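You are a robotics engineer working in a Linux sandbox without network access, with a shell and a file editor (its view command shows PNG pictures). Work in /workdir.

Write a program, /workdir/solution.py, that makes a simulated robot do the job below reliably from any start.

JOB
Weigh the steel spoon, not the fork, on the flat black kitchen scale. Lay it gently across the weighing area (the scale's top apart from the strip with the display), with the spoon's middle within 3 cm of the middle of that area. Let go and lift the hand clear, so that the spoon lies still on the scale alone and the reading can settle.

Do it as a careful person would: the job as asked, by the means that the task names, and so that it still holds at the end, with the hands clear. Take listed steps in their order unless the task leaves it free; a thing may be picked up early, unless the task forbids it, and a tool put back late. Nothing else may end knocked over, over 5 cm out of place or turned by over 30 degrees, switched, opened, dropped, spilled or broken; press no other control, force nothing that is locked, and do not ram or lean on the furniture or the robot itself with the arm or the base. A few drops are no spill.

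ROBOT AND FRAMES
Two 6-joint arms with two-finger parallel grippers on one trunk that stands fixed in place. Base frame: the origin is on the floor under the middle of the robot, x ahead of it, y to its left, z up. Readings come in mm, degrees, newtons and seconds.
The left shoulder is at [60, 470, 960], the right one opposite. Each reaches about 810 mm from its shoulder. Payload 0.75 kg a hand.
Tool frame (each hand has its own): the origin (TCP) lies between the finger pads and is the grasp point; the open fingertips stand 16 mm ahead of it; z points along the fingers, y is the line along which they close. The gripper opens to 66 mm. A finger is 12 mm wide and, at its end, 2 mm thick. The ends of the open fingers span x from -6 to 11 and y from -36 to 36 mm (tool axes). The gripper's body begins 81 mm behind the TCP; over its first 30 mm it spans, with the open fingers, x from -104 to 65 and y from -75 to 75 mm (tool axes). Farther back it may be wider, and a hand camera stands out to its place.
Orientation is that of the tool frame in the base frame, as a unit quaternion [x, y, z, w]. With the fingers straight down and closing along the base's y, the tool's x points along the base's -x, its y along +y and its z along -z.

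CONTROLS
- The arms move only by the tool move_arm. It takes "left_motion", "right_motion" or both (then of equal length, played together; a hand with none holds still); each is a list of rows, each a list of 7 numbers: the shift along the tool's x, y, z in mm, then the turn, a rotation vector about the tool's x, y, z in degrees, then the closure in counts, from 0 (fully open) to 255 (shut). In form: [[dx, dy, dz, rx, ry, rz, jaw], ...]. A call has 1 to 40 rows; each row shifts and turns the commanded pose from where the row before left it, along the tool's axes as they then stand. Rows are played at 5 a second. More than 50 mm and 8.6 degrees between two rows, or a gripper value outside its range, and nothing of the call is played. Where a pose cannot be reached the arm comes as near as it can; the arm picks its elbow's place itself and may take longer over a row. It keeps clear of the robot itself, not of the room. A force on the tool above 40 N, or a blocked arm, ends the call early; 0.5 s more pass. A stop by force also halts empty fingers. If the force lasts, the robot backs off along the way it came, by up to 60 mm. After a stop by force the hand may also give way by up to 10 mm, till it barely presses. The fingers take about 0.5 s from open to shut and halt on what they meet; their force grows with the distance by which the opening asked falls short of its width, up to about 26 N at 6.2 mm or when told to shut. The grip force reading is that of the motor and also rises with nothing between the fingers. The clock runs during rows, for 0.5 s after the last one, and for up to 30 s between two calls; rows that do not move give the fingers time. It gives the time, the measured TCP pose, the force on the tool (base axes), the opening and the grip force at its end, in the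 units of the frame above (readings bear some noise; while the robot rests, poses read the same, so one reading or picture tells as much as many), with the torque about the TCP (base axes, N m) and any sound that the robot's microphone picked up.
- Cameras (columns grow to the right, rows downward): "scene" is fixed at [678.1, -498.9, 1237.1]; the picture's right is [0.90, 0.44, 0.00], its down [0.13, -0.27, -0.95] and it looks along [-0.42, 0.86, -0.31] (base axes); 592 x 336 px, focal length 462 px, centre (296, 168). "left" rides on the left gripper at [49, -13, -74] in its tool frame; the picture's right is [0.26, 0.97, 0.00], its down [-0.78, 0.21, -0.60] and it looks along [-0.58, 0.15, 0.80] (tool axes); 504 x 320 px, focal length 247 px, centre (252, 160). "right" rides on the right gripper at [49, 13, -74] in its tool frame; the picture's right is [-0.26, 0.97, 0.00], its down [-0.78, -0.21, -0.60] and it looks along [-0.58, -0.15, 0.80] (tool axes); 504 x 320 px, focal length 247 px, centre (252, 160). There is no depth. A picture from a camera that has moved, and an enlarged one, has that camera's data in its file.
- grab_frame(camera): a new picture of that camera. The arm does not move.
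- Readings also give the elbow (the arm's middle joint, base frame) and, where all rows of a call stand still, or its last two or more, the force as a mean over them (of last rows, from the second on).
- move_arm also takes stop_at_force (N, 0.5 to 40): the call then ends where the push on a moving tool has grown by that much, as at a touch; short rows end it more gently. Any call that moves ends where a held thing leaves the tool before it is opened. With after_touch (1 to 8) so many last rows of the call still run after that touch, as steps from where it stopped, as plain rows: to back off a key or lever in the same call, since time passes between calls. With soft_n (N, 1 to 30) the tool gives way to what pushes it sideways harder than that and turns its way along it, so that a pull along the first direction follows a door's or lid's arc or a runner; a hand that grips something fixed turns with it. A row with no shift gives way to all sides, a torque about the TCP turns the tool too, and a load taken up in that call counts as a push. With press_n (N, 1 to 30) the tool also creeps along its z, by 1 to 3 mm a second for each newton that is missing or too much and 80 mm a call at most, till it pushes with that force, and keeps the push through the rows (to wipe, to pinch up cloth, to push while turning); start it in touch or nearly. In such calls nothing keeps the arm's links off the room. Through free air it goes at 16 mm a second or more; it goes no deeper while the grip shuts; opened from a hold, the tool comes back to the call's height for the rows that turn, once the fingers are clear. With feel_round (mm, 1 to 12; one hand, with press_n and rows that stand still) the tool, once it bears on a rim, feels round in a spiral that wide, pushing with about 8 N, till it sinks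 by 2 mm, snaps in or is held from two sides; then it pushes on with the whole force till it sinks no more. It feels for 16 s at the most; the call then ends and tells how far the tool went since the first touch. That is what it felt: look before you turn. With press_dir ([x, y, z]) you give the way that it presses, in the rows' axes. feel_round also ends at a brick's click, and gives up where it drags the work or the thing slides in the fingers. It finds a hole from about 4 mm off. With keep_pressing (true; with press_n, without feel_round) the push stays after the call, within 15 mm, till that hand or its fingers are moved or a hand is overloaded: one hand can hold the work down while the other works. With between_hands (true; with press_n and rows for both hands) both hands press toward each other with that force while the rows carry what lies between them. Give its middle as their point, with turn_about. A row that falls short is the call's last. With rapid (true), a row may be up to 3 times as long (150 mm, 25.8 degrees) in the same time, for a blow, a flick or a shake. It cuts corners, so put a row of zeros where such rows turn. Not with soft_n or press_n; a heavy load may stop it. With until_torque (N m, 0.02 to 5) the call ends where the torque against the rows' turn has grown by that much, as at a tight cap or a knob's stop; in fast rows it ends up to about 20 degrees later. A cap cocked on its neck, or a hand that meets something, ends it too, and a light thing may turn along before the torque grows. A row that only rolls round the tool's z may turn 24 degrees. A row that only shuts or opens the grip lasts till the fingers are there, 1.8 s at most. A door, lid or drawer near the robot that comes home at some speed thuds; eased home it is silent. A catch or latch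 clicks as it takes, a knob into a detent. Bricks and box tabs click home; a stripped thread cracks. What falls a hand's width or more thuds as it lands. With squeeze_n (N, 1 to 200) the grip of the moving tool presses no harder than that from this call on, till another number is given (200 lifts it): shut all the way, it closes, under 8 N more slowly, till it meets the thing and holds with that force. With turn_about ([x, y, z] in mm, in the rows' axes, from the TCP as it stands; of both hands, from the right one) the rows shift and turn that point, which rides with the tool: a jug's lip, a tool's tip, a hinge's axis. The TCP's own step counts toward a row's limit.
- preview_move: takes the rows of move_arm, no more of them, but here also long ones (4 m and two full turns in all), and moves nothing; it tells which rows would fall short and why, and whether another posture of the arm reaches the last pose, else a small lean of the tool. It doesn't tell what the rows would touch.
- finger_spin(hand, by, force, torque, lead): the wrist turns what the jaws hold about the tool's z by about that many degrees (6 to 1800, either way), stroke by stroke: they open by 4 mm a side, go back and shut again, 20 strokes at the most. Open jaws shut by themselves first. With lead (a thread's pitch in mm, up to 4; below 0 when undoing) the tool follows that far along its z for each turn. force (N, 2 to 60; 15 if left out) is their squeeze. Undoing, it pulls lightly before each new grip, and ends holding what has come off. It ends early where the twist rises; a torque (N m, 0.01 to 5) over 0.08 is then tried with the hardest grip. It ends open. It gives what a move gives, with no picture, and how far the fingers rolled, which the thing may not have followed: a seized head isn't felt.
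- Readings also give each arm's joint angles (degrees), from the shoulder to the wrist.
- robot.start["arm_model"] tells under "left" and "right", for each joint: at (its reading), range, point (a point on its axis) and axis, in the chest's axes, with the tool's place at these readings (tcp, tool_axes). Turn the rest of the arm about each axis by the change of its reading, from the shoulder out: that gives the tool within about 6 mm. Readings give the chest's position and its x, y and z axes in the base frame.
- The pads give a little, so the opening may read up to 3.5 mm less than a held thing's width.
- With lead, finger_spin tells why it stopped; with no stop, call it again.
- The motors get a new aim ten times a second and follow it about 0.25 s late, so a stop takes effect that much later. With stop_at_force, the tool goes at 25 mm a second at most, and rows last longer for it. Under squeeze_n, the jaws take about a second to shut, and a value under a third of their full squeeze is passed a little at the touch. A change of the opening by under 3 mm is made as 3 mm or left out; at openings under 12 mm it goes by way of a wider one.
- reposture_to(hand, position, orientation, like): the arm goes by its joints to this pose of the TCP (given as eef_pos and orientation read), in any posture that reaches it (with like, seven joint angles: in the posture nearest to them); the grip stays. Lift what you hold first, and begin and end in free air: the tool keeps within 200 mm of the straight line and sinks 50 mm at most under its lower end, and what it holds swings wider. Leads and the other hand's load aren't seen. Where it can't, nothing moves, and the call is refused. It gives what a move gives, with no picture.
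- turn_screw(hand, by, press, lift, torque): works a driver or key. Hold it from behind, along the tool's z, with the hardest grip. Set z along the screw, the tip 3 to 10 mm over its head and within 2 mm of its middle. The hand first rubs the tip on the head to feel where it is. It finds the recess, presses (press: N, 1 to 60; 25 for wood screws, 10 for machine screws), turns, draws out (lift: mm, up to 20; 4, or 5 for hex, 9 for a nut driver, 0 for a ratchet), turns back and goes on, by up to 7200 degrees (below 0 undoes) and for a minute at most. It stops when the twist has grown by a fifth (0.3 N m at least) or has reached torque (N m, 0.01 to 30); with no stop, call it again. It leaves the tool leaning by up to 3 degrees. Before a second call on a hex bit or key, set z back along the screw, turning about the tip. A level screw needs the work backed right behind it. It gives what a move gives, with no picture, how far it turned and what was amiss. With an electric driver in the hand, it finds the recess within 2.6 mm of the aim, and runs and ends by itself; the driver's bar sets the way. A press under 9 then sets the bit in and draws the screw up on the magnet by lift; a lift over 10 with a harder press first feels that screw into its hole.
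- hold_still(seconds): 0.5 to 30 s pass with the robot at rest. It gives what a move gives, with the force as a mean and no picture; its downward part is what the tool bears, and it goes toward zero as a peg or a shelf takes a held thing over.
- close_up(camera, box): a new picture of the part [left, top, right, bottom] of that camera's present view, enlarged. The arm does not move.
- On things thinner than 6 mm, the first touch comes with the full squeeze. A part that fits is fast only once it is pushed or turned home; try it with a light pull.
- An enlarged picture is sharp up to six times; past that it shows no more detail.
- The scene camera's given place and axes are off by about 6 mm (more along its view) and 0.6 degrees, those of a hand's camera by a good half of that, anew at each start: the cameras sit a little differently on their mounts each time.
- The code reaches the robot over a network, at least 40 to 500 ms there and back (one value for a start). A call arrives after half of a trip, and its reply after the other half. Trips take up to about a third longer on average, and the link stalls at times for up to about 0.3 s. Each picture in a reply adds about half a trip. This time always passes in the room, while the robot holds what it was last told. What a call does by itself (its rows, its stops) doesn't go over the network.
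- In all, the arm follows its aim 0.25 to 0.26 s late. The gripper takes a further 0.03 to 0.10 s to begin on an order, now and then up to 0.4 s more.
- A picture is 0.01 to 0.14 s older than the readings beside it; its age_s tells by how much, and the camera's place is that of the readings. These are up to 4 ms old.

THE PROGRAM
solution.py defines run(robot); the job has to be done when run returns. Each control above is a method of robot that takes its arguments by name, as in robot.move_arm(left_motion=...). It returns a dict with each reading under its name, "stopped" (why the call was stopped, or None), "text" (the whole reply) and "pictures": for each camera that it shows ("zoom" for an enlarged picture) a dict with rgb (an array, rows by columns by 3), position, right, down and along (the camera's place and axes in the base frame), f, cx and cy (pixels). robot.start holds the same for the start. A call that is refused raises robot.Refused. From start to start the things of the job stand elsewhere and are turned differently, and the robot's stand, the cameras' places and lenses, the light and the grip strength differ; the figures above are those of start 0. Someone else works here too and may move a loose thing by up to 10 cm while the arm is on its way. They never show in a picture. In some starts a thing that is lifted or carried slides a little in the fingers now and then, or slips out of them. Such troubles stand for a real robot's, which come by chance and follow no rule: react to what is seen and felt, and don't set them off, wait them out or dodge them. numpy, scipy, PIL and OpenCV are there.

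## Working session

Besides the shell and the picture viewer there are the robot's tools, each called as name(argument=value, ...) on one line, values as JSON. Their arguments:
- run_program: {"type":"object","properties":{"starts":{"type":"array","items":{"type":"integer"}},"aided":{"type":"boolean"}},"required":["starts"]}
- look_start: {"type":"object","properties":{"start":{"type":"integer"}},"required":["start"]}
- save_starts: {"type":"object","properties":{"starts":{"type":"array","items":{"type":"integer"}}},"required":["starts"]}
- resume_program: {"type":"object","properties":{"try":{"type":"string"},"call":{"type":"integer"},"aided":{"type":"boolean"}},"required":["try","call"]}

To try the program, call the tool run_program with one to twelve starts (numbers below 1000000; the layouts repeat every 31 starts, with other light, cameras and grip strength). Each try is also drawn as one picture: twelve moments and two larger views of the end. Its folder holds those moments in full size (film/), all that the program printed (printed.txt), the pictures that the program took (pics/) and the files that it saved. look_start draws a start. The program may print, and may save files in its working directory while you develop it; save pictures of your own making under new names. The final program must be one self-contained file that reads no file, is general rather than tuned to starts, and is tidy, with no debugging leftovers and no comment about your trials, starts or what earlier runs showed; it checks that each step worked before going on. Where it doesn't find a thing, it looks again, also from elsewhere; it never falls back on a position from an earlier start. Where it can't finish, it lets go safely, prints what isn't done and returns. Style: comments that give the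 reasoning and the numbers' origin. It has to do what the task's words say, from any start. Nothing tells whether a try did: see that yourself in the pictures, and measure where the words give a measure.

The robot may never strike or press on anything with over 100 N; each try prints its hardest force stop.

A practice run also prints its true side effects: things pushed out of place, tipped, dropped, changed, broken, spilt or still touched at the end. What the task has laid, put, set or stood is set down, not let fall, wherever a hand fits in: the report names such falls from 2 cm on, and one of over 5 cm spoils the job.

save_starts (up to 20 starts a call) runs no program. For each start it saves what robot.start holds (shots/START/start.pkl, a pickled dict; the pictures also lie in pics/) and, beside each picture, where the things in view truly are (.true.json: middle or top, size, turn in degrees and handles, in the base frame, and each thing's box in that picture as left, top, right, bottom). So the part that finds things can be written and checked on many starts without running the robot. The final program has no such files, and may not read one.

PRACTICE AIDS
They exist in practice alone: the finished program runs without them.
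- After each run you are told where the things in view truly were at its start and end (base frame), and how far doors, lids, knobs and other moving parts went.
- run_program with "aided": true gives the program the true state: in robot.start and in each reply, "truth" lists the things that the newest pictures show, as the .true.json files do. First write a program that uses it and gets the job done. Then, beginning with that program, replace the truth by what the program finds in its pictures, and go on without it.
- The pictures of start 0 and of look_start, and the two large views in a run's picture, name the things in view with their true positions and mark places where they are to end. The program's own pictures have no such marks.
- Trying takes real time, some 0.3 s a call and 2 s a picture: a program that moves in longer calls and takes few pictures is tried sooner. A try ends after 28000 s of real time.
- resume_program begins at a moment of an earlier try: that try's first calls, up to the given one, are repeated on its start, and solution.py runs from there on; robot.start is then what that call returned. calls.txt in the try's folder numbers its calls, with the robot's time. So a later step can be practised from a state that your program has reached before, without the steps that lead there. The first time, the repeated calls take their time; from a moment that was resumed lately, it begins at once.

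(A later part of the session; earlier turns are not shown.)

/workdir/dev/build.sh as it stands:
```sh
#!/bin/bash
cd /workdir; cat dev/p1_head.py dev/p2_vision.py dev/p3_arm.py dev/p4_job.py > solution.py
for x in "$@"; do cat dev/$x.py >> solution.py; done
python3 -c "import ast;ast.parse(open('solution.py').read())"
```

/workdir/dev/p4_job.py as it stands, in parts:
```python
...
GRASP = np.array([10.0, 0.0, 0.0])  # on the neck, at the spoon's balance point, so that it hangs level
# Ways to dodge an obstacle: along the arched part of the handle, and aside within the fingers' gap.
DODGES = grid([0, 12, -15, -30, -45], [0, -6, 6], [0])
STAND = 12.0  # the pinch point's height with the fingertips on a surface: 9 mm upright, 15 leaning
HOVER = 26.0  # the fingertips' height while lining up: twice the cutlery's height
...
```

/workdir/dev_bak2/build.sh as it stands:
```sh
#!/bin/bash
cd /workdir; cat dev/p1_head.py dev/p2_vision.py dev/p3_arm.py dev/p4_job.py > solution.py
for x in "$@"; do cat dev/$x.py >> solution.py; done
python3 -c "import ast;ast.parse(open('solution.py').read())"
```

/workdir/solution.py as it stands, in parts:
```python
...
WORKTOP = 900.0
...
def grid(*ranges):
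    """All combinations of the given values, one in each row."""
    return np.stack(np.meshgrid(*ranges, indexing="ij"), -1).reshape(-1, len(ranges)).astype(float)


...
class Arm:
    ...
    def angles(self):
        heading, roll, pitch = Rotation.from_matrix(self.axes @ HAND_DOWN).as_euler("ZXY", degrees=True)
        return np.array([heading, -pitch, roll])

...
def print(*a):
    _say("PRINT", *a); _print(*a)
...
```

run_program(starts=[0,3,5,8,10,12,15,17], aided=true)

```text
start 0: the program ran to its end; ended at 179 s after 128 calls; force stops 0; side effects: none; picture: runs/018_start0/film.png
truly, at the start (base frame, mm): dessert spoon middle [465.0, 38.0, 906.0], turned -90.0 degrees; kitchen scale pan top [488.0, 264.0, 918.0], turned -90.0 degrees; kitchen scale tare button middle [384.0, 209.0, 919.0], slid to -0.0 (shut 0.0, open 2.0); kitchen scale middle [470.0, 264.0, 909.0], turned -90.0 degrees; fork middle [560.0, 44.0, 906.0], turned -90.0 degrees
truly, at the end (base frame, mm): dessert spoon middle [489.0, 272.0, 924.0], turned -89.0 degrees; kitchen scale pan top [490.0, 264.0, 918.0], turned -90.0 degrees; kitchen scale tare button middle [386.0, 209.0, 919.0], slid to -0.0 (shut 0.0, open 2.0); kitchen scale middle [472.0, 264.0, 909.0], turned -90.0 degrees; cleaning cloth middle [471.0, 765.0, 906.0], its own corners [[443.0, 892.0, 904.0], [408.0, 656.0, 904.0], [411.0, 655.0, 906.0], [445.0, 889.0, 906.0]], 56% lying open
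truly, parts that move: kitchen scale tare button slides from 0 (shut) to 2 (open) mm: -0 at the start, -0 to -0 on the way, -0 at the end; caddy lid turns from 0 (shut) to 75 (open) degrees: -0 at the start, -0 to -0 on the way, -0 at the end
MISSES 2
Setback: the spoon is no longer where it was seen.
Done: the spoon lies on the scale, 8 mm from the middle of the weighing area.

start 3: the program ran to its end; ended at 278 s after 140 calls; force stops 0; side effects: none; picture: runs/018_start3/film.png
truly, at the start (base frame, mm): dessert spoon middle [389.0, 3.0, 906.0], turned -90.0 degrees; kitchen scale pan top [488.0, 289.0, 918.0], turned -90.0 degrees; kitchen scale tare button middle [384.0, 234.0, 919.0], slid to -0.0 (shut 0.0, open 2.0); kitchen scale middle [470.0, 289.0, 909.0], turned -90.0 degrees; fork middle [560.0, 69.0, 906.0], turned -90.0 degrees
truly, at the end (base frame, mm): dessert spoon middle [494.0, 291.0, 924.0], turned -90.0 degrees; kitchen scale pan top [488.0, 289.0, 918.0], turned -90.0 degrees; kitchen scale tare button middle [384.0, 234.0, 919.0], slid to -0.0 (shut 0.0, open 2.0); kitchen scale middle [470.0, 289.0, 909.0], turned -90.0 degrees; cleaning cloth middle [471.0, 765.0, 906.0], its own corners [[443.0, 892.0, 904.0], [408.0, 656.0, 904.0], [411.0, 655.0, 906.0], [445.0, 889.0, 906.0]], 56% lying open
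truly, parts that move: kitchen scale tare button slides from 0 (shut) to 2 (open) mm: -0 at the start, -0 to -0 on the way, -0 at the end; caddy lid turns from 0 (shut) to 75 (open) degrees: -0 at the start, -0 to -0 on the way, -0 at the end; end cupboard door turns from 0 (shut) to 105 (open) degrees: 0 at the start, 0 to 0 on the way, 0 at the end
MISSES 3
Setback: the left arm was stopped: stopped in row 8 (left hand): the held thing left the tool; the commanded pose is now the measured one.
Done: the spoon lies on the scale, 7 mm from the middle of the weighing area.

start 5: the program ran to its end; ended at 217 s after 133 calls; force stops 0; side effects: none; picture: runs/018_start5/film.png
truly, at the start (base frame, mm): dessert spoon middle [422.0, -16.0, 906.0], turned -90.0 degrees; kitchen scale pan top [448.0, 230.0, 918.0], turned -90.0 degrees; kitchen scale tare button middle [344.0, 175.0, 919.0], slid to -0.0 (shut 0.0, open 2.0); kitchen scale middle [430.0, 230.0, 909.0], turned -90.0 degrees; fork middle [520.0, 10.0, 906.0], turned -90.0 degrees
truly, at the end (base frame, mm): dessert spoon middle [448.0, 233.0, 924.0], turned -91.0 degrees; kitchen scale pan top [448.0, 230.0, 918.0], turned -90.0 degrees; kitchen scale middle [430.0, 230.0, 909.0], turned -90.0 degrees; kitchen scale tare button middle [344.0, 175.0, 919.0], slid to -0.0 (shut 0.0, open 2.0)
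truly, parts that move: kitchen scale tare button slides from 0 (shut) to 2 (open) mm: -0 at the start, -0 to -0 on the way, -0 at the end; caddy lid turns from 0 (shut) to 75 (open) degrees: -0 at the start, -0 to -0 on the way, -0 at the end; end cupboard door turns from 0 (shut) to 105 (open) degrees: 0 at the start, 0 to 0 on the way, 0 at the end
MISSES 4
Setback: the spoon is no longer under the hand.
Done: the spoon lies on the scale, 0 mm from the middle of the weighing area.

start 8: the program ran to its end; ended at 202 s after 126 calls; force stops 0; side effects: none; picture: runs/018_start8/film.png
truly, at the start (base frame, mm): dessert spoon middle [502.0, 66.0, 906.0], turned -90.0 degrees; kitchen scale pan top [488.0, 341.0, 918.0], turned -90.0 degrees; kitchen scale tare button middle [384.0, 286.0, 919.0], slid to -0.0 (shut 0.0, open 2.0); kitchen scale middle [470.0, 341.0, 909.0], turned -90.0 degrees; fork middle [560.0, 121.0, 906.0], turned -90.0 degrees
truly, at the end (base frame, mm): dessert spoon middle [487.0, 342.0, 924.0], turned -89.0 degrees; kitchen scale pan top [488.0, 341.0, 918.0], turned -90.0 degrees; kitchen scale tare button middle [384.0, 286.0, 919.0], slid to -0.0 (shut 0.0, open 2.0); kitchen scale middle [470.0, 341.0, 909.0], turned -90.0 degrees; cleaning cloth middle [471.0, 765.0, 906.0], its own corners [[443.0, 892.0, 904.0], [408.0, 656.0, 904.0], [411.0, 655.0, 906.0], [445.0, 888.0, 906.0]], 56% lying open; fork middle [560.0, 121.0, 906.0], turned -90.0 degrees
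truly, parts that move: kitchen scale tare button slides from 0 (shut) to 2 (open) mm: -0 at the start, -0 to -0 on the way, -0 at the end; caddy lid turns from 0 (shut) to 75 (open) degrees: -0 at the start, -0 to -0 on the way, -0 at the end
MISSES 5
Setback: the spoon is no longer where it was seen.
Done: the spoon lies on the scale, 1 mm from the middle of the weighing area.

start 10: the program ran to its end; ended at 209 s after 129 calls; force stops 0; side effects: none; picture: runs/018_start10/film.png
truly, at the start (base frame, mm): dessert spoon middle [356.0, 81.0, 906.0], turned -90.0 degrees; kitchen scale pan top [527.0, 230.0, 918.0], turned -90.0 degrees; kitchen scale tare button middle [423.0, 175.0, 919.0], slid to -0.0 (shut 0.0, open 2.0); kitchen scale middle [509.0, 230.0, 909.0], turned -90.0 degrees; fork middle [599.0, 10.0, 906.0], turned -90.0 degrees
truly, at the end (base frame, mm): dessert spoon middle [524.0, 232.0, 924.0], turned -91.0 degrees; kitchen scale pan top [527.0, 230.0, 918.0], turned -90.0 degrees; kitchen scale tare button middle [423.0, 175.0, 919.0], slid to -0.0 (shut 0.0, open 2.0); kitchen scale middle [509.0, 230.0, 909.0], turned -90.0 degrees
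truly, parts that move: kitchen scale tare button slides from 0 (shut) to 2 (open) mm: -0 at the start, -0 to -0 on the way, -0 at the end; caddy lid turns from 0 (shut) to 75 (open) degrees: -0 at the start, -0 to -0 on the way, -0 at the end; end cupboard door turns from 0 (shut) to 105 (open) degrees: 0 at the start, 0 to 0 on the way, 0 at the end
MISSES 8
Setback: the spoon is no longer where it was seen.
Done: the spoon lies on the scale, 2 mm from the middle of the weighing area.

start 12: the program ran to its end; ended at 256 s after 142 calls; force stops 0; side effects: none; picture: runs/018_start12/film.png
truly, at the start (base frame, mm): dessert spoon middle [421.0, 24.0, 906.0], turned -90.0 degrees; kitchen scale pan top [574.0, 330.0, 918.0], turned -90.0 degrees; kitchen scale tare button middle [470.0, 275.0, 919.0], slid to -0.0 (shut 0.0, open 2.0); kitchen scale middle [556.0, 330.0, 909.0], turned -90.0 degrees; fork middle [646.0, 110.0, 906.0], turned -90.0 degrees
truly, at the end (base frame, mm): dessert spoon middle [573.0, 331.0, 924.0], turned -90.0 degrees; kitchen scale pan top [574.0, 330.0, 918.0], turned -90.0 degrees; kitchen scale tare button middle [470.0, 275.0, 919.0], slid to -0.0 (shut 0.0, open 2.0); kitchen scale middle [556.0, 330.0, 909.0], turned -90.0 degrees
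truly, parts that move: kitchen scale tare button slides from 0 (shut) to 2 (open) mm: -0 at the start, -0 to -0 on the way, -0 at the end; caddy lid turns from 0 (shut) to 75 (open) degrees: -0 at the start, -0 to -0 on the way, -0 at the end
MISSES 9
Setback: the left arm was stopped: stopped in row 7 (left hand): the held thing left the tool; the commanded pose is now the measured one.
Done: the spoon lies on the scale, 1 mm from the middle of the weighing area.

start 15: the program ran to its end; ended at 192 s after 136 calls; force stops 0; side effects: none; picture: runs/018_start15/film.png
truly, at the start (base frame, mm): dessert spoon middle [401.0, 75.0, 906.0], turned -90.0 degrees; kitchen scale pan top [538.0, 338.0, 918.0], turned -90.0 degrees; kitchen scale tare button middle [434.0, 283.0, 919.0], slid to -0.0 (shut 0.0, open 2.0); kitchen scale middle [520.0, 338.0, 909.0], turned -90.0 degrees; fork middle [610.0, 118.0, 906.0], turned -90.0 degrees
truly, at the end (base frame, mm): dessert spoon middle [542.0, 339.0, 924.0], turned -90.0 degrees; kitchen scale pan top [538.0, 338.0, 918.0], turned -90.0 degrees; kitchen scale tare button middle [434.0, 283.0, 919.0], slid to -0.0 (shut 0.0, open 2.0); kitchen scale middle [520.0, 338.0, 909.0], turned -90.0 degrees
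truly, parts that move: kitchen scale tare button slides from 0 (shut) to 2 (open) mm: -0 at the start, -0 to -0 on the way, -0 at the end; end cupboard door turns from 0 (shut) to 105 (open) degrees: 0 at the start, 0 to 0 on the way, 0 at the end; caddy lid turns from 0 (shut) to 75 (open) degrees: -0 at the start, -0 to -0 on the way, -0 at the end
MISSES 12
Setback: the left arm was stopped: stopped in row 6 (left hand): the held thing left the tool; the commanded pose is now the measured one.
Done: the spoon lies on the scale, 5 mm from the middle of the weighing area.

start 17: the program ran to its end; ended at 213 s after 151 calls; force stops 0; side effects: none; picture: runs/018_start17/film.png
truly, at the start (base frame, mm): dessert spoon middle [471.0, 46.0, 906.0], turned -90.0 degrees; kitchen scale pan top [488.0, 389.0, 918.0], turned -90.0 degrees; kitchen scale tare button middle [384.0, 334.0, 919.0], slid to -0.0 (shut 0.0, open 2.0); kitchen scale middle [470.0, 389.0, 909.0], turned -90.0 degrees; fork middle [560.0, 169.0, 906.0], turned -90.0 degrees
truly, at the end (base frame, mm): dessert spoon middle [490.0, 389.0, 924.0], turned -92.0 degrees; kitchen scale pan top [488.0, 389.0, 918.0], turned -90.0 degrees; kitchen scale tare button middle [384.0, 334.0, 919.0], slid to -0.0 (shut 0.0, open 2.0); kitchen scale middle [470.0, 389.0, 909.0], turned -90.0 degrees; fork middle [560.0, 169.0, 906.0], turned -90.0 degrees
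truly, parts that move: kitchen scale tare button slides from 0 (shut) to 2 (open) mm: -0 at the start, -0 to -0 on the way, -0 at the end; caddy lid turns from 0 (shut) to 75 (open) degrees: -0 at the start, -0 to -0 on the way, -0 at the end
MISSES 14
Setback: the spoon is no longer where it was seen.
Setback: the fingers closed to 0.0 mm, so they do not hold the spoon's neck.
Done: the spoon lies on the scale, 2 mm from the middle of the weighing area.
```

```bash
cd /workdir; for s in 0 5 15 17; do echo == $s; grep "^NOTE\|^PRINT" runs/018_start$s/trace.txt | uniq | cut -c1-130; done; grep -v " rows=\|move err" runs/018_start5/trace.txt | grep -B12 -A6 "no longer under" | cut -c1-170
```

```text
== 0
PRINT MISSES 2
NOTE plan <left flip 0.0 lean [20.  4.] grasp [22.  0.  0.] spot [370.9  59.7 894.6] yaw -89>
NOTE touch True [461.8  11.3 909.1] [-89.8  20.5   3.7] [912.]
NOTE lifted [459.8  11.2 947.7] 9.5 9.1
NOTE touch True [373.1  33.6 909.3] [-89.6  21.5   4.9] [909.1]
NOTE let go [373.1  33.6 909.3] 9.5
NOTE plan <left flip 0.0 lean [5. 0.] grasp [10.  0.  0.] spot None yaw -90>
PRINT Setback: the spoon is no longer where it was seen.
NOTE let go [375.5  46.7 992.6] 65.9
NOTE plan <left flip 0.0 lean [15.  0.] grasp [10.  0.  0.] spot None yaw -90>
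NOTE touch True [429.4  46.5 908.7] [-87.1  16.    0.5] [912.]
NOTE lifted [430.5  46.7 948.2] 10.4 8.7
NOTE touch True [487.5 258.4 926. ] [-89.2  15.   -0.1] [926.7]
NOTE let go [487.5 258.4 926. ] 10.4
PRINT Done: the spoon lies on the scale, 8 mm from the middle of the weighing area.
== 5
PRINT MISSES 4
NOTE plan <right flip 180.0 lean [20.  0.] grasp [10. -6.  0.] spot [325.1  25.7 897.4] yaw -92>
PRINT Setback: the spoon is no longer under the hand.
NOTE let go [415.2 -24.2 937.4] 30.1
NOTE plan <right flip 180.0 lean [10.  0.] grasp [10.  6.  0.] spot [330.5  27.7 899.8] yaw -98>
NOTE touch True [367.7 -35.8 905.8] [83.6 10.8 -0.3] [912.]
NOTE lifted [368.9 -35.9 947.8] 9.9 5.8
NOTE touch True [334.5  19.3 904.8] [81.5 10.2  0.3] [905.8]
NOTE let go [334.5  19.3 904.8] 9.9
NOTE plan <left flip 0.0 lean [5. 0.] grasp [10.  0.  0.] spot None yaw -87>
NOTE touch True [332.6  31.8 907.7] [-96.3   5.7   0.5] [912.]
NOTE lifted [328.7  27.7 948.6] 10.8 7.7
NOTE touch True [447.3 228.  927.9] [-87.9   5.    0.4] [925.7]
NOTE let go [447.3 228.  927.9] 10.8
PRINT Done: the spoon lies on the scale, 0 mm from the middle of the weighing area.
== 15
PRINT MISSES 12
NOTE plan <left flip 0.0 lean [5. 0.] grasp [-20.  -6.   0.] spot [407.1 104.5 890.8] yaw -87>
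NOTE touch True [399.3  96.3 911. ] [-91.2   5.1   0.5] [912.]
NOTE lifted [397.5  95.8 952.9] 13.1 11.0
NOTE touch True [401.1 124.4 910.7] [-87.3   5.2  -0.1] [911.]
NOTE let go [401.1 124.4 910.7] 13.1
NOTE plan <left flip 0.0 lean [0. 0.] grasp [10.  0.  0.] spot None yaw -90>
NOTE touch True [408.4  92.3 910.5] [-86.6   0.3   0.3] [912.]
NOTE lifted [405.   92.  952.5] 10.3 10.5
PRINT Setback: the left arm was stopped: stopped in row 6 (left hand): the held thing left the tool; the commanded pose is now the
NOTE let go [433.6 147.3 956.9] 0.0
NOTE plan <left flip 0.0 lean [0. 0.] grasp [10.  0.  0.] spot None yaw -90>
NOTE touch True [425.1 140.2 910.1] [-89.2   0.2  -0. ] [912.]
NOTE lifted [422.8 136.2 952.3] 10.6 10.1
NOTE touch True [541.1 325.5 927.2] [-91.1  -0.    0.2] [928.1]
NOTE let go [541.1 325.5 927.2] 10.8
PRINT Done: the spoon lies on the scale, 5 mm from the middle of the weighing area.
== 17
PRINT MISSES 14
NOTE plan <left flip 0.0 lean [20.  0.] grasp [-35.  -6.   0.] spot [365.6  75.  904.7] yaw -90>
PRINT Setback: the spoon is no longer where it was seen.
NOTE let go [462.5  87.9 992.2] 66.0
NOTE plan <left flip 0.0 lean [10.  0.] grasp [-35.   6.   0.] spot [372.5  73.  904.5] yaw -92>
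NOTE touch True [430.1 105.7 919.9] [-90.2  11.1   0.9] [912.]
PRINT Setback: the fingers closed to 0.0 mm, so they do not hold the spoon's neck.
NOTE let go [429.2 106.  919.8] 0.0
NOTE plan <left flip 0.0 lean [15.  0.] grasp [10.  0.  0.] spot [372.   73.1 904.6] yaw -96>
NOTE touch True [444.6  64.8 915.5] [-95.2  15.3   0. ] [912.]
NOTE lifted [442.9  62.8 958.5] 11.2 15.5
NOTE touch True [371.2  62.9 914.7] [-95.9  15.2   0. ] [915.5]
NOTE let go [371.2  62.9 914.7] 11.2
NOTE plan <left flip 0.0 lean [0. 0.] grasp [10.  0.  0.] spot None yaw -89>
NOTE touch True [372.9  59.5 911.1] [-97.    0.6   0.5] [912.]
NOTE lifted [372.1  59.5 953.8] 11.0 11.1
NOTE touch True [489.4 383.3 927.2] [-90.2   0.1   1.4] [929.1]
NOTE let go [489.4 383.3 927.2] 11.0
PRINT Done: the spoon lies on the scale, 2 mm from the middle of the weighing area.
search fork f=731 []
search fork f=247 [<[529.2  -5.6 900.6] yaw -91.4 tilt [-3.6 -3.3] sl 2.1 sup [98 98 97 92] seen [100 100 100 100] d 0.45>, <[526.8 -35.2 901.1] yaw -85.7 tilt [ 2.7 -1.1
  #11 picture zoom
search fork f=887 [<[538.2  11.7 896.5] yaw -91.1 tilt [-5.2 -2.6] sl -0.9 sup [98 98 97 97] seen [100 100 100 100] d 1.58>]
search spoon f=887 []
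NOTE plan <right flip 180.0 lean [20.  0.] grasp [10. -6.  0.] spot [325.1  25.7 897.4] yaw -92>
  #13 picture right
search spoon f=247 [<[421.7 -15.9 891.4] yaw -89.2 tilt [-5.8 -3. ] sl -0.5 sup [98 98 97 97] seen [100 100 100 100] d 0.79>]
search fork f=247 [<[416.7  -7.3 886.1] yaw -88.2 tilt [-5.6 -7. ] sl -0.5 sup [96 98 47 42] seen [100 100 100 100] d 0.75>]
NOTE plan <right flip 180.0 lean [20.  0.] grasp [10. -6.  0.] spot [325.1  25.7 897.4] yaw -92>
  #16 picture right
search spoon f=247 []
PRINT Setback: the spoon is no longer under the hand.
NOTE let go [415.2 -24.2 937.4] 30.1
  #20 picture right
search spoon f=247 [<[507.   22.3 905.3] yaw -89.8 tilt [-3.9 -6. ] sl -0.8 sup [98 98 65 82] seen [100 100  12   8] d 0.54>]
  #22 picture right
search spoon f=247 [<[539.5 202.7 900.3] yaw -165.0 tilt [-6.9 -2.9] sl 0.3 sup [96 80 70 75] seen [37 39 68 52] d 0.40>]
  #25 picture left
```

```bash
cd /workdir; python3 - <<'EOF'
def rep(a,b):
    global s
    assert s.count(a)==1,(s.count(a),a)
    s=s.replace(a,b)
p='dev/p4_job.py'; s=open(p).read()
rep('''# Ways to dodge an obstacle: along the arched part of the handle, and aside within the fingers' gap.
DODGES = grid([0, 12, -15, -30, -45], [0, -6, 6], [0])
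''','''# Other grasps, as shifts from there: along the handle's arch and, where it is narrow, half the fingers' gap aside.
VARIANTS = np.r_[grid([0, 12, -15], [0, -5, 5], [0]), grid([-30, -45], [0], [0])]
''')
s=s.replace('DODGES','VARIANTS')
open(p,'w').write(s)
EOF
dev/build.sh; python3 -m pyflakes solution.py 2>&1 | head; awk 'length>120{print FILENAME": "FNR": "length}' solution.py; grep -n -i "truth\|pickle\|open(\|debug\|start [0-9]\|trial\|_say" solution.py; wc -l solution.py; sed -n '/^# -* the job/,$p' solution.py
```

```text
python3.13: No module named pyflakes
solution.py: 692: 121
978 solution.py
# ------------------------------------------------------------------------------------- the job

GRASP = np.array([10.0, 0.0, 0.0])  # on the neck, at the spoon's balance point, so that it hangs level
# Other grasps, as shifts from there: along the handle's arch and, where it is narrow, half the fingers' gap aside.
VARIANTS = np.r_[grid([0, 12, -15], [0, -5, 5], [0]), grid([-30, -45], [0], [0])]
STAND = 12.0  # the pinch point's height with the fingertips on a surface: 9 mm upright, 15 leaning
HOVER = 26.0  # the fingertips' height while lining up: twice the cutlery's height
CARRY = 42.0  # clears the 18 mm scale, and is low enough for a spoon that slips to come to no harm
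GOOD_ENOUGH = 20.0  # of the 30 mm allowed; the rest covers the measurement's error
ATTEMPTS, LOOKS = 20, 36
CELLS = grid(range(300, 701, 40), range(-400, 521, 40), [WORKTOP])
# Leaning the fingers away from the shoulder gains reach. But at 40 degrees of pitch the gripper's
# body is only 20 mm higher than the scale, and a roll lifts one fingertip off the worktop.
LEANS = grid(range(0, 41, 5), range(-12, 13, 4))
LEAN_COST = (LEANS[:, 0] / 30) ** 2 + (LEANS[:, 1] / 10) ** 2 + 2.0 * (LEANS[:, 0] > 35)
RELAY_COST = 2.5  # handling the spoon twice counts nearly as much as an arm at full stretch


@dataclass
class Plan:
    """How the spoon is taken and laid down. The lean stays the same, so that it arrives level."""
    arm: Arm
    flip: float  # the hand's heading less the spoon's yaw: 0 or 180
    laying: np.ndarray  # for each lean, its cost where the spoon is laid down
    yaw: float  # the spoon's yaw when laid down
    middle: np.ndarray = None  # where it is laid on the worktop for the other hand, if not on the scale
    grasp: np.ndarray = None  # the pinched point, in the spoon's frame
    lean: np.ndarray = None

    def choose_grasp(self, spoon, scale, skip):
        """Take the best grasp after skipping some, judged by the path on which the fingertips close.

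        It has to stay 25 mm from the tare button's middle (the button, half a finger and the
        cameras' error), and should stay 8 mm from the scale's rim, on one side of it.
        """
        paths = spoon.at(GRASP + VARIANTS[:, None] + grid([0], [-17, 0, 17], [0]))
        allowed = np.linalg.norm((scale.own(paths) - TARE_BUTTON)[..., :2], axis=2).min(1) > 25
        rim = beyond_rim(scale, paths)
        costs = np.maximum(8 - np.maximum(rim.min(1), -rim.max(1)), 0) + np.abs(VARIANTS) @ [0.1, 0.3, 0]
        ranking = [i for i in np.argsort(costs) if allowed[i]]
        self.grasp = GRASP + VARIANTS[ranking[skip % len(ranking)]]

    def choose_lean(self, spoon):
        costs = grasp_costs(self.arm, spoon.middle, spoon.yaw, self.flip) + self.laying + LEAN_COST
        if np.isinf(costs.min()):
            raise Setback(f"the spoon lies too far for the {self.arm.side} hand")
        self.lean = LEANS[costs.argmin()]

    def pose(self, middle, yaw, height):
        return np.r_[(middle + about("z", yaw) @ self.grasp)[:2], height], (wrap(yaw + self.flip), *self.lean)


def grasp_costs(arm, middle, yaw, flip):
    """For each lean, the strain of holding a spoon that lies so, at carrying height."""
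    pinch = np.r_[(middle + about("z", yaw) @ GRASP)[:2], WORKTOP + STAND + CARRY]
    return arm.strain(pinch, wrap(yaw + flip), *LEANS.T)


def direct_plan(arms, middle, yaw, scale):
    """The cost and plan of the easiest way for one hand to bring a spoon that lies so onto the scale."""
    goal = scale.at(WEIGHING_MIDDLE)
    best = np.inf, None
    for arm in arms:
        for flip in (0.0, 180.0):
            taking = grasp_costs(arm, middle, yaw, flip) + LEAN_COST
            # Parallel to the strip, the spoon keeps farthest from the display and the button.
            for turn in (-90, 90, -70, 70, -110, 110, -50, 50, -130, 130) if np.isfinite(taking.min()) else ():
                laying = grasp_costs(arm, goal, scale.yaw + turn, flip)
                cost = np.min(taking + laying) + abs(abs(turn) - 90) / 10
                if cost < best[0]:
                    best = cost, Plan(arm, flip, laying, wrap(scale.yaw + turn))
    return best


def relay_plan(arms, spoon, scale, fork):
    """The cost and plan of laying the spoon on a free spot from which a hand can bring it to the scale."""
    tines = fork.at(fork.extent)
    corners = scale.at(SCALE_MIDDLE + grid([-1, 1], [-1, 1], [0]) * np.r_[SCALE_HALF, 0])
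    # There is surely worktop between the things that lie on it. The spoon rests on its keel, which
    # is kept 12 mm inside that stretch, so that the fingertips have something to stand on too.
    taken = np.r_[spoon.at(spoon.extent), corners, tines][:, :2]
    low, high = taken.min(0) + 12, taken.max(0) - 12
    taking = [(arm, flip, grasp_costs(arm, spoon.middle, spoon.yaw, flip) + LEAN_COST)
              for arm in arms for flip in (0.0, 180.0)]
    best = np.inf, None
    for x, y, turn in grid(np.arange(low[0], high[0], 10), np.arange(low[1], high[1], 10), range(-140, 141, 20)):
        middle, yaw = np.array([x, y, spoon.middle[2]]), wrap(spoon.yaw + turn)
        shape = middle + np.r_[[(-80, 0, 0), (70, 0, 0)], spoon.extent] @ about("z", yaw).T
        # 20 mm from the scale and 30 from the fork cover the cameras' error and leave room for a finger.
        if ((shape[:2, :2] < low - 1).any() or (shape[:2, :2] > high).any() or beyond_rim(scale, shape).min() < 20
                or np.linalg.norm((shape[:, None] - tines)[..., :2], axis=2).min() < 30):
            continue
        for arm, flip, costs in taking:
            if costs.min() / 2 < best[0]:
                laying = grasp_costs(arm, middle, yaw, flip)
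                cost = (np.min(costs + laying) + abs(turn) / 100) / 2
                if cost < best[0]:
                    cost += direct_plan(arms, middle, yaw, scale)[0]
                if cost < best[0]:
                    best = cost, Plan(arm, flip, laying, yaw, middle)
    return best


class Job:
    def __init__(self, robot):
        self.robot, self.reading = robot, robot.start
        self.arms = [Arm(self, "left"), Arm(self, "right")]
        self.arm = None  # the arm at work; the other one is parked
        self.view = None  # its last look, as long as it has not moved since
        self.known = {}  # for each outline, where the thing was last seen or laid
        self.source = None  # the pose in which the held spoon was picked up
        self.laid = False  # whether the spoon lies as the hand set it down
        self.misses = 0  # attempts since the spoon was last between the fingers
        self.unseen_scale = None  # where the scale stood when the carrying hand could not make it out

    def use(self, arm):
        if arm is not self.arm:
            for other in self.arms:
                if other is not arm:
                    other.park()
            self.arm = arm

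    # Finding things

    def note(self, sighting):
        # A hand leans by 6 degrees at most; any more is the slant of a spoon that lies on the rim.
        self.known[sighting.outline], self.arm.tilt = sighting, np.clip(sighting.tilt, -6, 6)
        return sighting

    def look_at(self, targets, weights, tried):
        """Look from the pose that shows most of the weighted targets, avoiding those already tried."""
        options = []
        for arm in self.arms:
            poses = arm.lookouts
            score = np.log(arm.outlook(poses, targets, 66.0) @ weights + 1e-9)
            # Of views that are about as good, take a near one, and with the same arm.
            score -= np.linalg.norm(poses[:, :3] - arm.pinch, axis=1) / 8000 + np.abs(poses[:, 3] - arm.angles[0]) / 4000
            score -= 0.15 * (self.arm not in (None, arm))
            # Glare that hides an edge from one place is gone from another.
            for pinch in tried:
                score -= 0.3 * (np.linalg.norm(poses[:, :3] - pinch, axis=1) < 70)
            options.append((score.max(), arm, poses[score.argmax()]))
        _, arm, pose = max(options, key=lambda option: option[0])
        self.use(arm)
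        arm.rise()
        arm.jaw = OPEN
        arm.move(pose[:3], pose[3:])
        tried.append(pose[:3])
        self.view = arm.view()

    def confirm(self, sighting):
        """Check and refine a sighting of the present look in an enlarged picture; None if it is wrong."""
        pixels = self.view.project(sighting.apparent(sighting.extent))
        size = np.array(self.view.clear.shape[::-1])
        half = size / 2 * np.clip(1.35 * (np.ptp(pixels, axis=0) / size).max(), 0.25, 1.0)
        centre = np.clip((pixels.min(0) + pixels.max(0)) / 2, half, size - half)
        zoom = self.arm.view([int(v) for v in (*(centre - half), *(centre + half))])
        zoom.tilt = sighting.tilt
        found = zoom.search(sighting.outline, sighting, 25.0, 8.0)
        # Enlarged, a real thing shows nearly all of its outline, and a chance likeness only some 80 percent.
        if not found or found[0].seen.min() < 0.6 or found[0].support.mean() < 0.86:
            return None
        best = found[0]
        if best.outline is not SCALE:
            return best if zoom.beats_rival(best) else None
        # The display looks the same both ways round; the white T on the button tells them apart.
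        here, opposite = (zoom.shades(best, grid(range(-6, 7), range(-6, 7), [0]) + side * TARE_BUTTON)
                          for side in (1, -1))
        if min(len(here), len(opposite)) > 100 and np.ptp(opposite) > 2 * np.ptp(here):
            best.yaw = wrap(best.yaw + 180)
        return best

    def find(self, outline, others=()):
        """Look where the thing was last, then over the worktop, until a close-up confirms it.

        The first look is also to take in the sightings others.
        """
        last = self.known.get(outline)
        hints = [np.concatenate([thing.at(thing.extent) for thing in (last, *others)])] if last else []
        # The chance that the thing is in a cell: highest where it was, or else between the arms.
        centre, spread = (last.middle, 150.0) if last else (np.array([450.0, 0.0, WORKTOP]), 350.0)
        chances = np.exp(-0.5 * (np.linalg.norm(CELLS - centre, axis=1) / spread) ** 2) + 0.02
        tried, hinted = [], False
        for look in range(LOOKS):
            if look or self.view is None:
                hinted = bool(hints)
                if hinted:
                    self.look_at(hints.pop(0)[None], np.ones(1), tried)
                else:
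                    self.look_at(CELLS[:, None], chances, tried)
            chances *= 1 - 0.9 * self.arm.outlook(np.r_[self.arm.pinch, self.arm.angles][None], CELLS[:, None], 66.0)[0]
            for sighting in self.view.search(outline)[:3]:
                if sighting.seen.min() >= 0.7 and sighting.detail >= 0.45:
                    confirmed = self.confirm(sighting)
                    if confirmed:
                        return self.note(confirmed)
                elif not hints or not hinted:
                    hints.append(sighting.at(sighting.extent))  # half hidden or far off: worth a look of its own
        raise Missing(f"the {outline.name} was not found in {LOOKS} looks")

    def survey(self):
        """Find scale and spoon. If the spoon lies on the scale, one picture is to show both."""
        spoon, scale = self.known.get(SPOON), self.known.get(SCALE)
        if spoon is None:
            return self.find(SCALE), self.find(SPOON)
        spoon = self.find(SPOON, [scale] if beyond_rim(scale, spoon.middle) < 0 else [])
        # A spoon on the strip hides the display or the button, and has to be picked up again anyway.
        shape = spoon.at(SPOON.points)
        if ((beyond_rim(scale, shape) < 5) & (scale.own(shape)[:, 0] < 20)).any():
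            self.laid = False
            return scale, spoon
        return self.find(SCALE), spoon

    # Handling the spoon

    def identify(self, spoon, plan, height):
        """Bring the open hand near and make sure by the bowl that the spoon is there, not the fork.

        The camera sees nothing behind the fingers, so if the bowl is to lie there, the hand stays back.
        """
        arm = plan.arm
        arm.jaw = OPEN
        plan.choose_lean(spoon)
        for rise in (20, 55):  # a second look from higher up has the glare elsewhere
            pinch, angles = plan.pose(spoon.middle, spoon.yaw, height + rise)
            pinches = pinch - np.outer(range(0, 141, 10), about("z", angles[0])[:, 0])
            pinch = arm.vantage(pinches, angles, spoon.at(SPOON.points[SPOON.parts[2] | SPOON.parts[3]]))
            if pinch is None:
                continue
            arm.move(pinch, angles, step=25.0)
            view = arm.view()
            for found in view.search(SPOON, spoon, 35.0, 12.0, LENIENT)[:1]:
                if found.seen[2:].max() >= 0.4 and found.support[2:].mean() >= 0.7 and view.beats_rival(found):
                    return self.note(found)
        raise Setback("the spoon is no longer where it was seen")

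    def line_up(self, spoon, plan, height):
        """Bring the fingers, ajar, to a height over the spoon's neck. Gives the pose that they aim at.

        From close by, the camera shares the fingers' error of place, so that it drops out.
        """
        arm = plan.arm
        arm.jaw = AJAR
        plan.choose_lean(spoon)
        pinch, angles = plan.pose(spoon.middle, spoon.yaw, height)
        for _ in range(4):
            arm.move(pinch, angles, step=12.0, within=3.0)
            # The handle alone will do now, as the search is too narrow to take in a neighbour.
            found = arm.view().search(SPOON, spoon, 10.0, 4.0, LENIENT)
            if not found:
                raise Setback("the spoon is no longer under the hand")
            spoon = self.known[SPOON] = found[0]
            pinch, angles = plan.pose(spoon.middle, spoon.yaw, height)
            miss = np.abs((pinch - arm.pinch) @ about("z", spoon.yaw))
            if (miss < [5, 4, 10]).all() and abs(wrap(angles[0] - arm.angles[0])) < 3:
                return pinch, angles
        raise Setback("the hand could not be lined up with the spoon")

    def pick_up(self, spoon, scale, plan):
        """Pinch the spoon's neck and lift it. Gives the pinch point's height over what the spoon lay on."""
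        arm = plan.arm
        self.use(arm)
        # Near the scale's rim, the fingertips may come to stand on the scale or beside it.
        rim = beyond_rim(scale, spoon.at(plan.grasp))
        levels = [level + STAND for level, possible in ((SCALE_TOP, rim < 35), (WORKTOP, rim > -35)) if possible]
        spoon = self.identify(spoon, plan, levels[0] + HOVER)
        pinch, angles = self.line_up(spoon, plan, levels[0] + HOVER)
        arm.move(np.r_[pinch[:2], levels[0] + 9], angles, step=5.0)
        if not arm.touch_down(levels, 2.5):
            raise Setback("the fingertips found nothing to stand on beside the spoon")
        touch = arm.pinch
        level = min(levels, key=lambda height: abs(height - touch[2])) - STAND
        arm.grip(SHUT, rows=5)
        if not 3.5 < arm.opening < 17:  # the neck is 8 to 11 mm wide
            raise Setback(f"the fingers closed to {arm.opening:.1f} mm, so they do not hold the spoon's neck")
        self.source, self.laid, self.misses = (touch, angles), False, 0
        if level == WORKTOP:
            self.draw_clear(scale, angles)
        stand = touch[2] - level
        arm.move(np.r_[arm.pinch[:2], WORKTOP + stand + CARRY], angles, step=8.0, within=4.0)
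        self.check_hold()
        return stand

    def draw_clear(self, scale, angles):
        """The scale's top overhangs its foot. Lest the spoon lift it, first slide it 15 mm clear of the rim.

        A spoon that 45 mm would not bring clear is not under the top but leans on it.
        """
        shifts = grid(range(-45, 46, 5), range(-45, 46, 5), [0])
        clear = beyond_rim(scale, self.known[SPOON].at(SPOON.points) + shifts[:, None]).min(1) > 15
        lengths = np.where(clear, np.linalg.norm(shifts, axis=1), np.inf)
        if 0 < lengths.min() <= 45:
            self.arm.move(self.arm.pinch + shifts[lengths.argmin()] + 3 * UP, angles, step=5.0)

    def check_hold(self):
        if self.arm.opening < 3.5:
            raise Setback("the spoon is no longer between the fingers")

    def carry(self, pinch, angles):
        """Travel level in legs of 70 mm, each of which corrects the height and checks the hold."""
        arm = self.arm
        start, start_angles = arm.pinch, arm.angles
        legs = int(max(np.linalg.norm(pinch - start) / 70, abs(angles[0] - start_angles[0]) / 25)) + 1
        for share in np.arange(1, legs + 1) / legs:
            waypoint = np.r_[(start + share * (pinch - start))[:2], pinch[2]]
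            arm.move(waypoint, start_angles + share * (angles - start_angles), step=15.0)
            self.check_hold()

    def sight_scale(self, scale, angles, height):
        """Carry the spoon to where the display shows past the fingers, and place the scale anew.

        That takes out the arm's error in the posture that counts, and tells if the scale has been moved.
        """
        arm = self.arm
        offsets = np.r_[[[0, 0, 0]], grid(range(-40, 21, 10), range(-80, 81, 10), [0])]
        for shift in (0, 55, -55):
            pinches = scale.at(WEIGHING_MIDDLE + offsets + [0, shift, 0])
            pinches[:, 2] = height
            pinch = arm.vantage(pinches, angles, scale.at(SCALE.points[::4] + [0, shift, 0]))
            if pinch is not None:
                self.carry(pinch, angles)
                found = arm.view().search(SCALE, scale, 110.0, 32.0)
                if found:
                    return found[0]
        # A scale found at the same place before both attempts stays put; it only does not show from here.
        before, self.unseen_scale = self.unseen_scale, scale
        if before and np.linalg.norm((before.middle - scale.middle)[:2]) < 20:
            return scale
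        raise Setback("the scale's display is not where it was")

    def set_down(self, pinch, angles):
        """Carry the spoon over a place, lower it until it is borne, and let go."""
        arm = self.arm
        self.carry(np.r_[pinch[:2], max(arm.pinch[2], pinch[2] + 15)], angles)
        arm.move(pinch + 9 * UP, angles, step=5.0, within=3.0)
        if not arm.touch_down([pinch[2]], 1.5):  # 1.5 mm in a row's 0.2 s is a gentle touch
            raise Setback("nothing bears the spoon where it should lie")
        self.check_hold()
        self.let_go()
        self.laid = True

    def let_go(self):
        """Open slowly, from the present width on so that nothing is flicked, and rise."""
        arm = self.arm
        if arm.jaw == SHUT:
            if self.source:
                spoon = self.known[SPOON]
                spoon.yaw = wrap(spoon.yaw + arm.angles[0] - self.source[1][0])
                spoon.middle = np.r_[(arm.pinch - about("z", spoon.yaw) @ GRASP)[:2], spoon.middle[2]]
            self.source = None
            arm.jaw = min(int(SHUT * (1 - (arm.opening - 3) / 66)), SHUT)
            arm.grip(min(AJAR, max(arm.jaw - 70, OPEN)), rows=4)
        arm.rise()

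    def move_spoon(self, scale, spoon):
        """Bring the spoon onto the scale or, if no hand can do that alone, nearer to it."""
        # One miss may be a spoon that was moved. More call for another grasp, or for the other hand.
        doubt = max(self.misses - 1, 0)
        self.misses += 1
        cost, plan = direct_plan(self.arms, spoon.middle, spoon.yaw, scale)
        cost += doubt * RELAY_COST
        if cost > RELAY_COST + 0.5:  # below that, no relay can win
            onward, relay = relay_plan(self.arms, spoon, scale, self.find(FORK))
            if RELAY_COST + onward < cost:
                plan = relay
        if plan is None:
            raise Setback("no hand can bring the spoon to the scale")
        plan.choose_grasp(spoon, scale, doubt)
        stand = self.pick_up(spoon, scale, plan)
        if plan.middle is not None:
            self.set_down(*plan.pose(plan.middle, plan.yaw, WORKTOP + stand))
            return
        _, angles = plan.pose(scale.middle, plan.yaw, 0.0)
        seen = self.known[SCALE] = self.sight_scale(scale, angles, WORKTOP + stand + CARRY)
        self.set_down(*plan.pose(seen.at(WEIGHING_MIDDLE), plan.yaw + seen.yaw - scale.yaw, SCALE_TOP + stand))

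    def recover(self):
        """After a setback, leave the spoon lying and the hand empty and raised.

        A held spoon goes back to where it came from; failing that, down where it is.
        """
        arm = self.arm
        for tries in range(3 if arm else 0):
            try:
                if self.source and arm.opening > 3.5:
                    if tries == 0:
                        arm.move(np.r_[arm.pinch[:2], max(arm.pinch[2], WORKTOP + STAND + CARRY)], step=8.0)
                        self.set_down(*self.source)
                    else:
                        arm.touch_down([WORKTOP + STAND, SCALE_TOP + STAND], 2.0)
                self.let_go()
                return
            except (Setback, self.robot.Refused) as trouble:
                print(f"While letting go: {trouble}.")


def run(robot):
    job = Job(robot)
    state = "the spoon is not on the scale"
    for attempts_left in range(ATTEMPTS, -1, -1):
        try:
            scale, spoon = job.survey()
            if beyond_rim(scale, spoon.middle) < 0:
                # Both as they appear to the camera, so that the error of its pose drops out.
                offset = np.linalg.norm((spoon.apparent([0, 0, 0]) - scale.apparent(WEIGHING_MIDDLE))[:2])
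                state = f"the spoon lies on the scale, {offset:.0f} mm from the middle of the weighing area"
                if not job.laid:  # a spoon that slipped onto the scale is taken up and laid down properly
                    state += ", but it was not set down there"
                elif offset < GOOD_ENOUGH:
                    job.arm.park()
                    robot.hold_still(seconds=2.0)  # for the reading to settle
                    print(f"Done: {state}.")
                    return
            if attempts_left:
                state = "the spoon has not been seen lying on the scale"
                job.move_spoon(scale, spoon)
        except (Setback, robot.Refused) as trouble:
            print(f"Setback: {trouble}.")
            job.recover()
        except Missing as trouble:
            state += f", and {trouble}"
            break
    print(f"Not done: {state}.")
```

```bash
cd /workdir; cat dev/t10.py; ls shots | wc -l
```

```text
from data import *
import time,types
from multiprocessing import Pool
m=mod('p1_head','p2_vision','p3_arm','p4_job')
def S(o,c,yaw): return m.Sighting(o,np.array(c,float),yaw,0.,np.zeros(2),np.zeros(3))
def one(k):
    n,p,h,T=list(shots(('scene',)))[k]
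    r=pickle.load(open(n.split(':')[0]+'/start.pkl','rb')); job=m.Job(types.SimpleNamespace(start=r))
    try:
        sc=S(m.SCALE,np.array(T['kitchen scale pan']['top'])-[104,0,0],0.); c0=np.array(T['dessert spoon']['centre'])-[0,0,6]
    except KeyError: return f'{n} ?'
    fk=S(m.FORK,sc.at([86+90,-220,-18]),-90.); rng=np.random.default_rng(k); bad=[]; N=0; relay=0; tmax=0
    while N<24:
        a=rng.uniform(0,2*np.pi); d=rng.uniform(50,100); sp=S(m.SPOON,c0+[d*np.cos(a),d*np.sin(a),0],-90+rng.uniform(-8,8))
        P=sp.at(sp.extent)
        if m.over_scale(sc,P,5).any() or np.linalg.norm((P[:,None]-fk.at(fk.extent))[...,:2],axis=2).min()<8 or sp.middle[0]<325 or sp.middle[1]<-175: continue
        N+=1; c,pl=m.direct_plan(job.arms,sp.middle,sp.yaw,sc)
        if pl is None:
            t=time.time(); relay+=1; c,pl=m.relay_plan(job.arms,sp,sc,fk); tmax=max(tmax,time.time()-t)
            if pl is None:
                reach=any(np.isfinite(m.grasp_costs(a,sp.middle,sp.yaw,f).min()) for a in job.arms for f in (0,180))
                bad.append((*sp.middle[:2].round().astype(int).tolist(),'nospot' if reach else 'far'))
    return f'{k} spoon {c0[:2]} scale {sc.middle[:2]} relay {relay} t {tmax:.0f} bad {bad}'
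if __name__=='__main__':
    for l in Pool(2).map(one,range(31),1): print(l)
40
```

```bash
cd /workdir/dev; sed -i 's/m.over_scale(sc,P,5).any()/m.beyond_rim(sc,P).min()<5/' t10.py; time timeout 560 python3 t10.py | cut -c1-200 | grep -v "relay 0"
```

```text
Traceback (most recent call last):
  File "/workdir/dev/t10.py", line 4, in <module>
    m=mod('p1_head','p2_vision','p3_arm','p4_job')
  File "/workdir/dev/data.py", line 20, in mod
    exec(compile(''.join(open(f'dev/{p}.py').read() for p in (parts or ('p1_head','p2_vision'))),'sol','exec'),m.__dict__); return m
                 ~~~~~~~^^^^^^^^^^^^^^^^^^^^^^^^^^^^^^^^^^^^^^^^^^^^^^^^^^^^^^^^^^^^^^^^^^^^^^^^
  File "/workdir/dev/data.py", line 20, in <genexpr>
    exec(compile(''.join(open(f'dev/{p}.py').read() for p in (parts or ('p1_head','p2_vision'))),'sol','exec'),m.__dict__); return m
                         ~~~~^^^^^^^^^^^^^^^
FileNotFoundError: [Errno 2] No such file or directory: 'dev/p1_head.py'

real	0m0.506s
user	0m0.506s
sys	0m0.090s
```

```bash
cd /workdir; time timeout 570 python3 dev/t10.py | cut -c1-220 | grep -v "relay 0"
```

```text
1 spoon [428. -44.] scale [384. 171.] relay 8 t 3 bad []
2 spoon [432. -40.] scale [434. 160.] relay 3 t 2 bad []
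7 spoon [412. -97.] scale [384. 167.] relay 6 t 4 bad []
16 spoon [465.  22.] scale [468. 280.] relay 2 t 2 bad []
19 spoon [453.  -7.] scale [384. 282.] relay 1 t 2 bad []
20 spoon [373. -67.] scale [384. 175.] relay 2 t 3 bad []
21 spoon [ 450. -110.] scale [434.  98.] relay 17 t 3 bad []
23 spoon [566. -81.] scale [434. 149.] relay 21 t 3 bad [(654, -40, 'far'), (660, -72, 'far')]
28 spoon [422. -34.] scale [434. 275.] relay 6 t 3 bad []
29 spoon [ 448. -108.] scale [350. 230.] relay 5 t 3 bad []
30 spoon [438. -58.] scale [434. 189.] relay 6 t 3 bad []
real	1m27.742s
user	2m52.903s
sys	0m0.525s
```

```bash
cd /workdir; python3 - <<'EOF'
def rep(a,b):
    global s
    assert s.count(a)==1,(s.count(a),a)
    s=s.replace(a,b)
p='dev/p4_job.py'; s=open(p).read()
rep('''            score -= np.linalg.norm(poses[:, :3] - arm.pinch, axis=1) / 8000 + np.abs(poses[:, 3] - arm.angles[0]) / 4000
''','''            score -= np.linalg.norm(poses[:, :3] - arm.pinch, axis=1) / 8000
            score -= np.abs(poses[:, 3] - arm.angles[0]) / 4000
''')
rep('# below that, no relay can win','# below that, a relay is not worth the search for the fork')
rep('''ATTEMPTS, LOOKS = 20, 36
CELLS = grid(range(300, 701, 40), range(-400, 521, 40), [WORKTOP])
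''','''ATTEMPTS = 20  # room for several slips and moves, and for every grasp to have its turn
LOOKS = 36  # enough to see each part of the worktop from several sides
CELLS = grid(range(300, 701, 40), range(-400, 521, 40), [WORKTOP])  # places where a thing's middle may be
''')
open(p,'w').write(s)
EOF
dev/build.sh; awk 'length>120{print FILENAME": "FNR": "length}' solution.py; python3 - <<'EOF'
import ast,re
src=open('/workdir/solution.py').read(); t=ast.parse(src)
names=[n.name for n in ast.walk(t) if isinstance(n,(ast.FunctionDef,ast.ClassDef))]+[x.id for n in t.body if isinstance(n,ast.Assign) for x in ast.walk(n.targets[0]) if isinstance(x,ast.Name)]
print('unused:',[n for n in set(names) if len(re.findall(r'\b'+n+r'\b',src))<2])
EOF
python3 -c "import solution"; md5sum solution.py; cp solution.py dev/final_candidate.py
```

```text
unused: []
b13a83b9bd0e475193afa823cd0d1d88  solution.py
```

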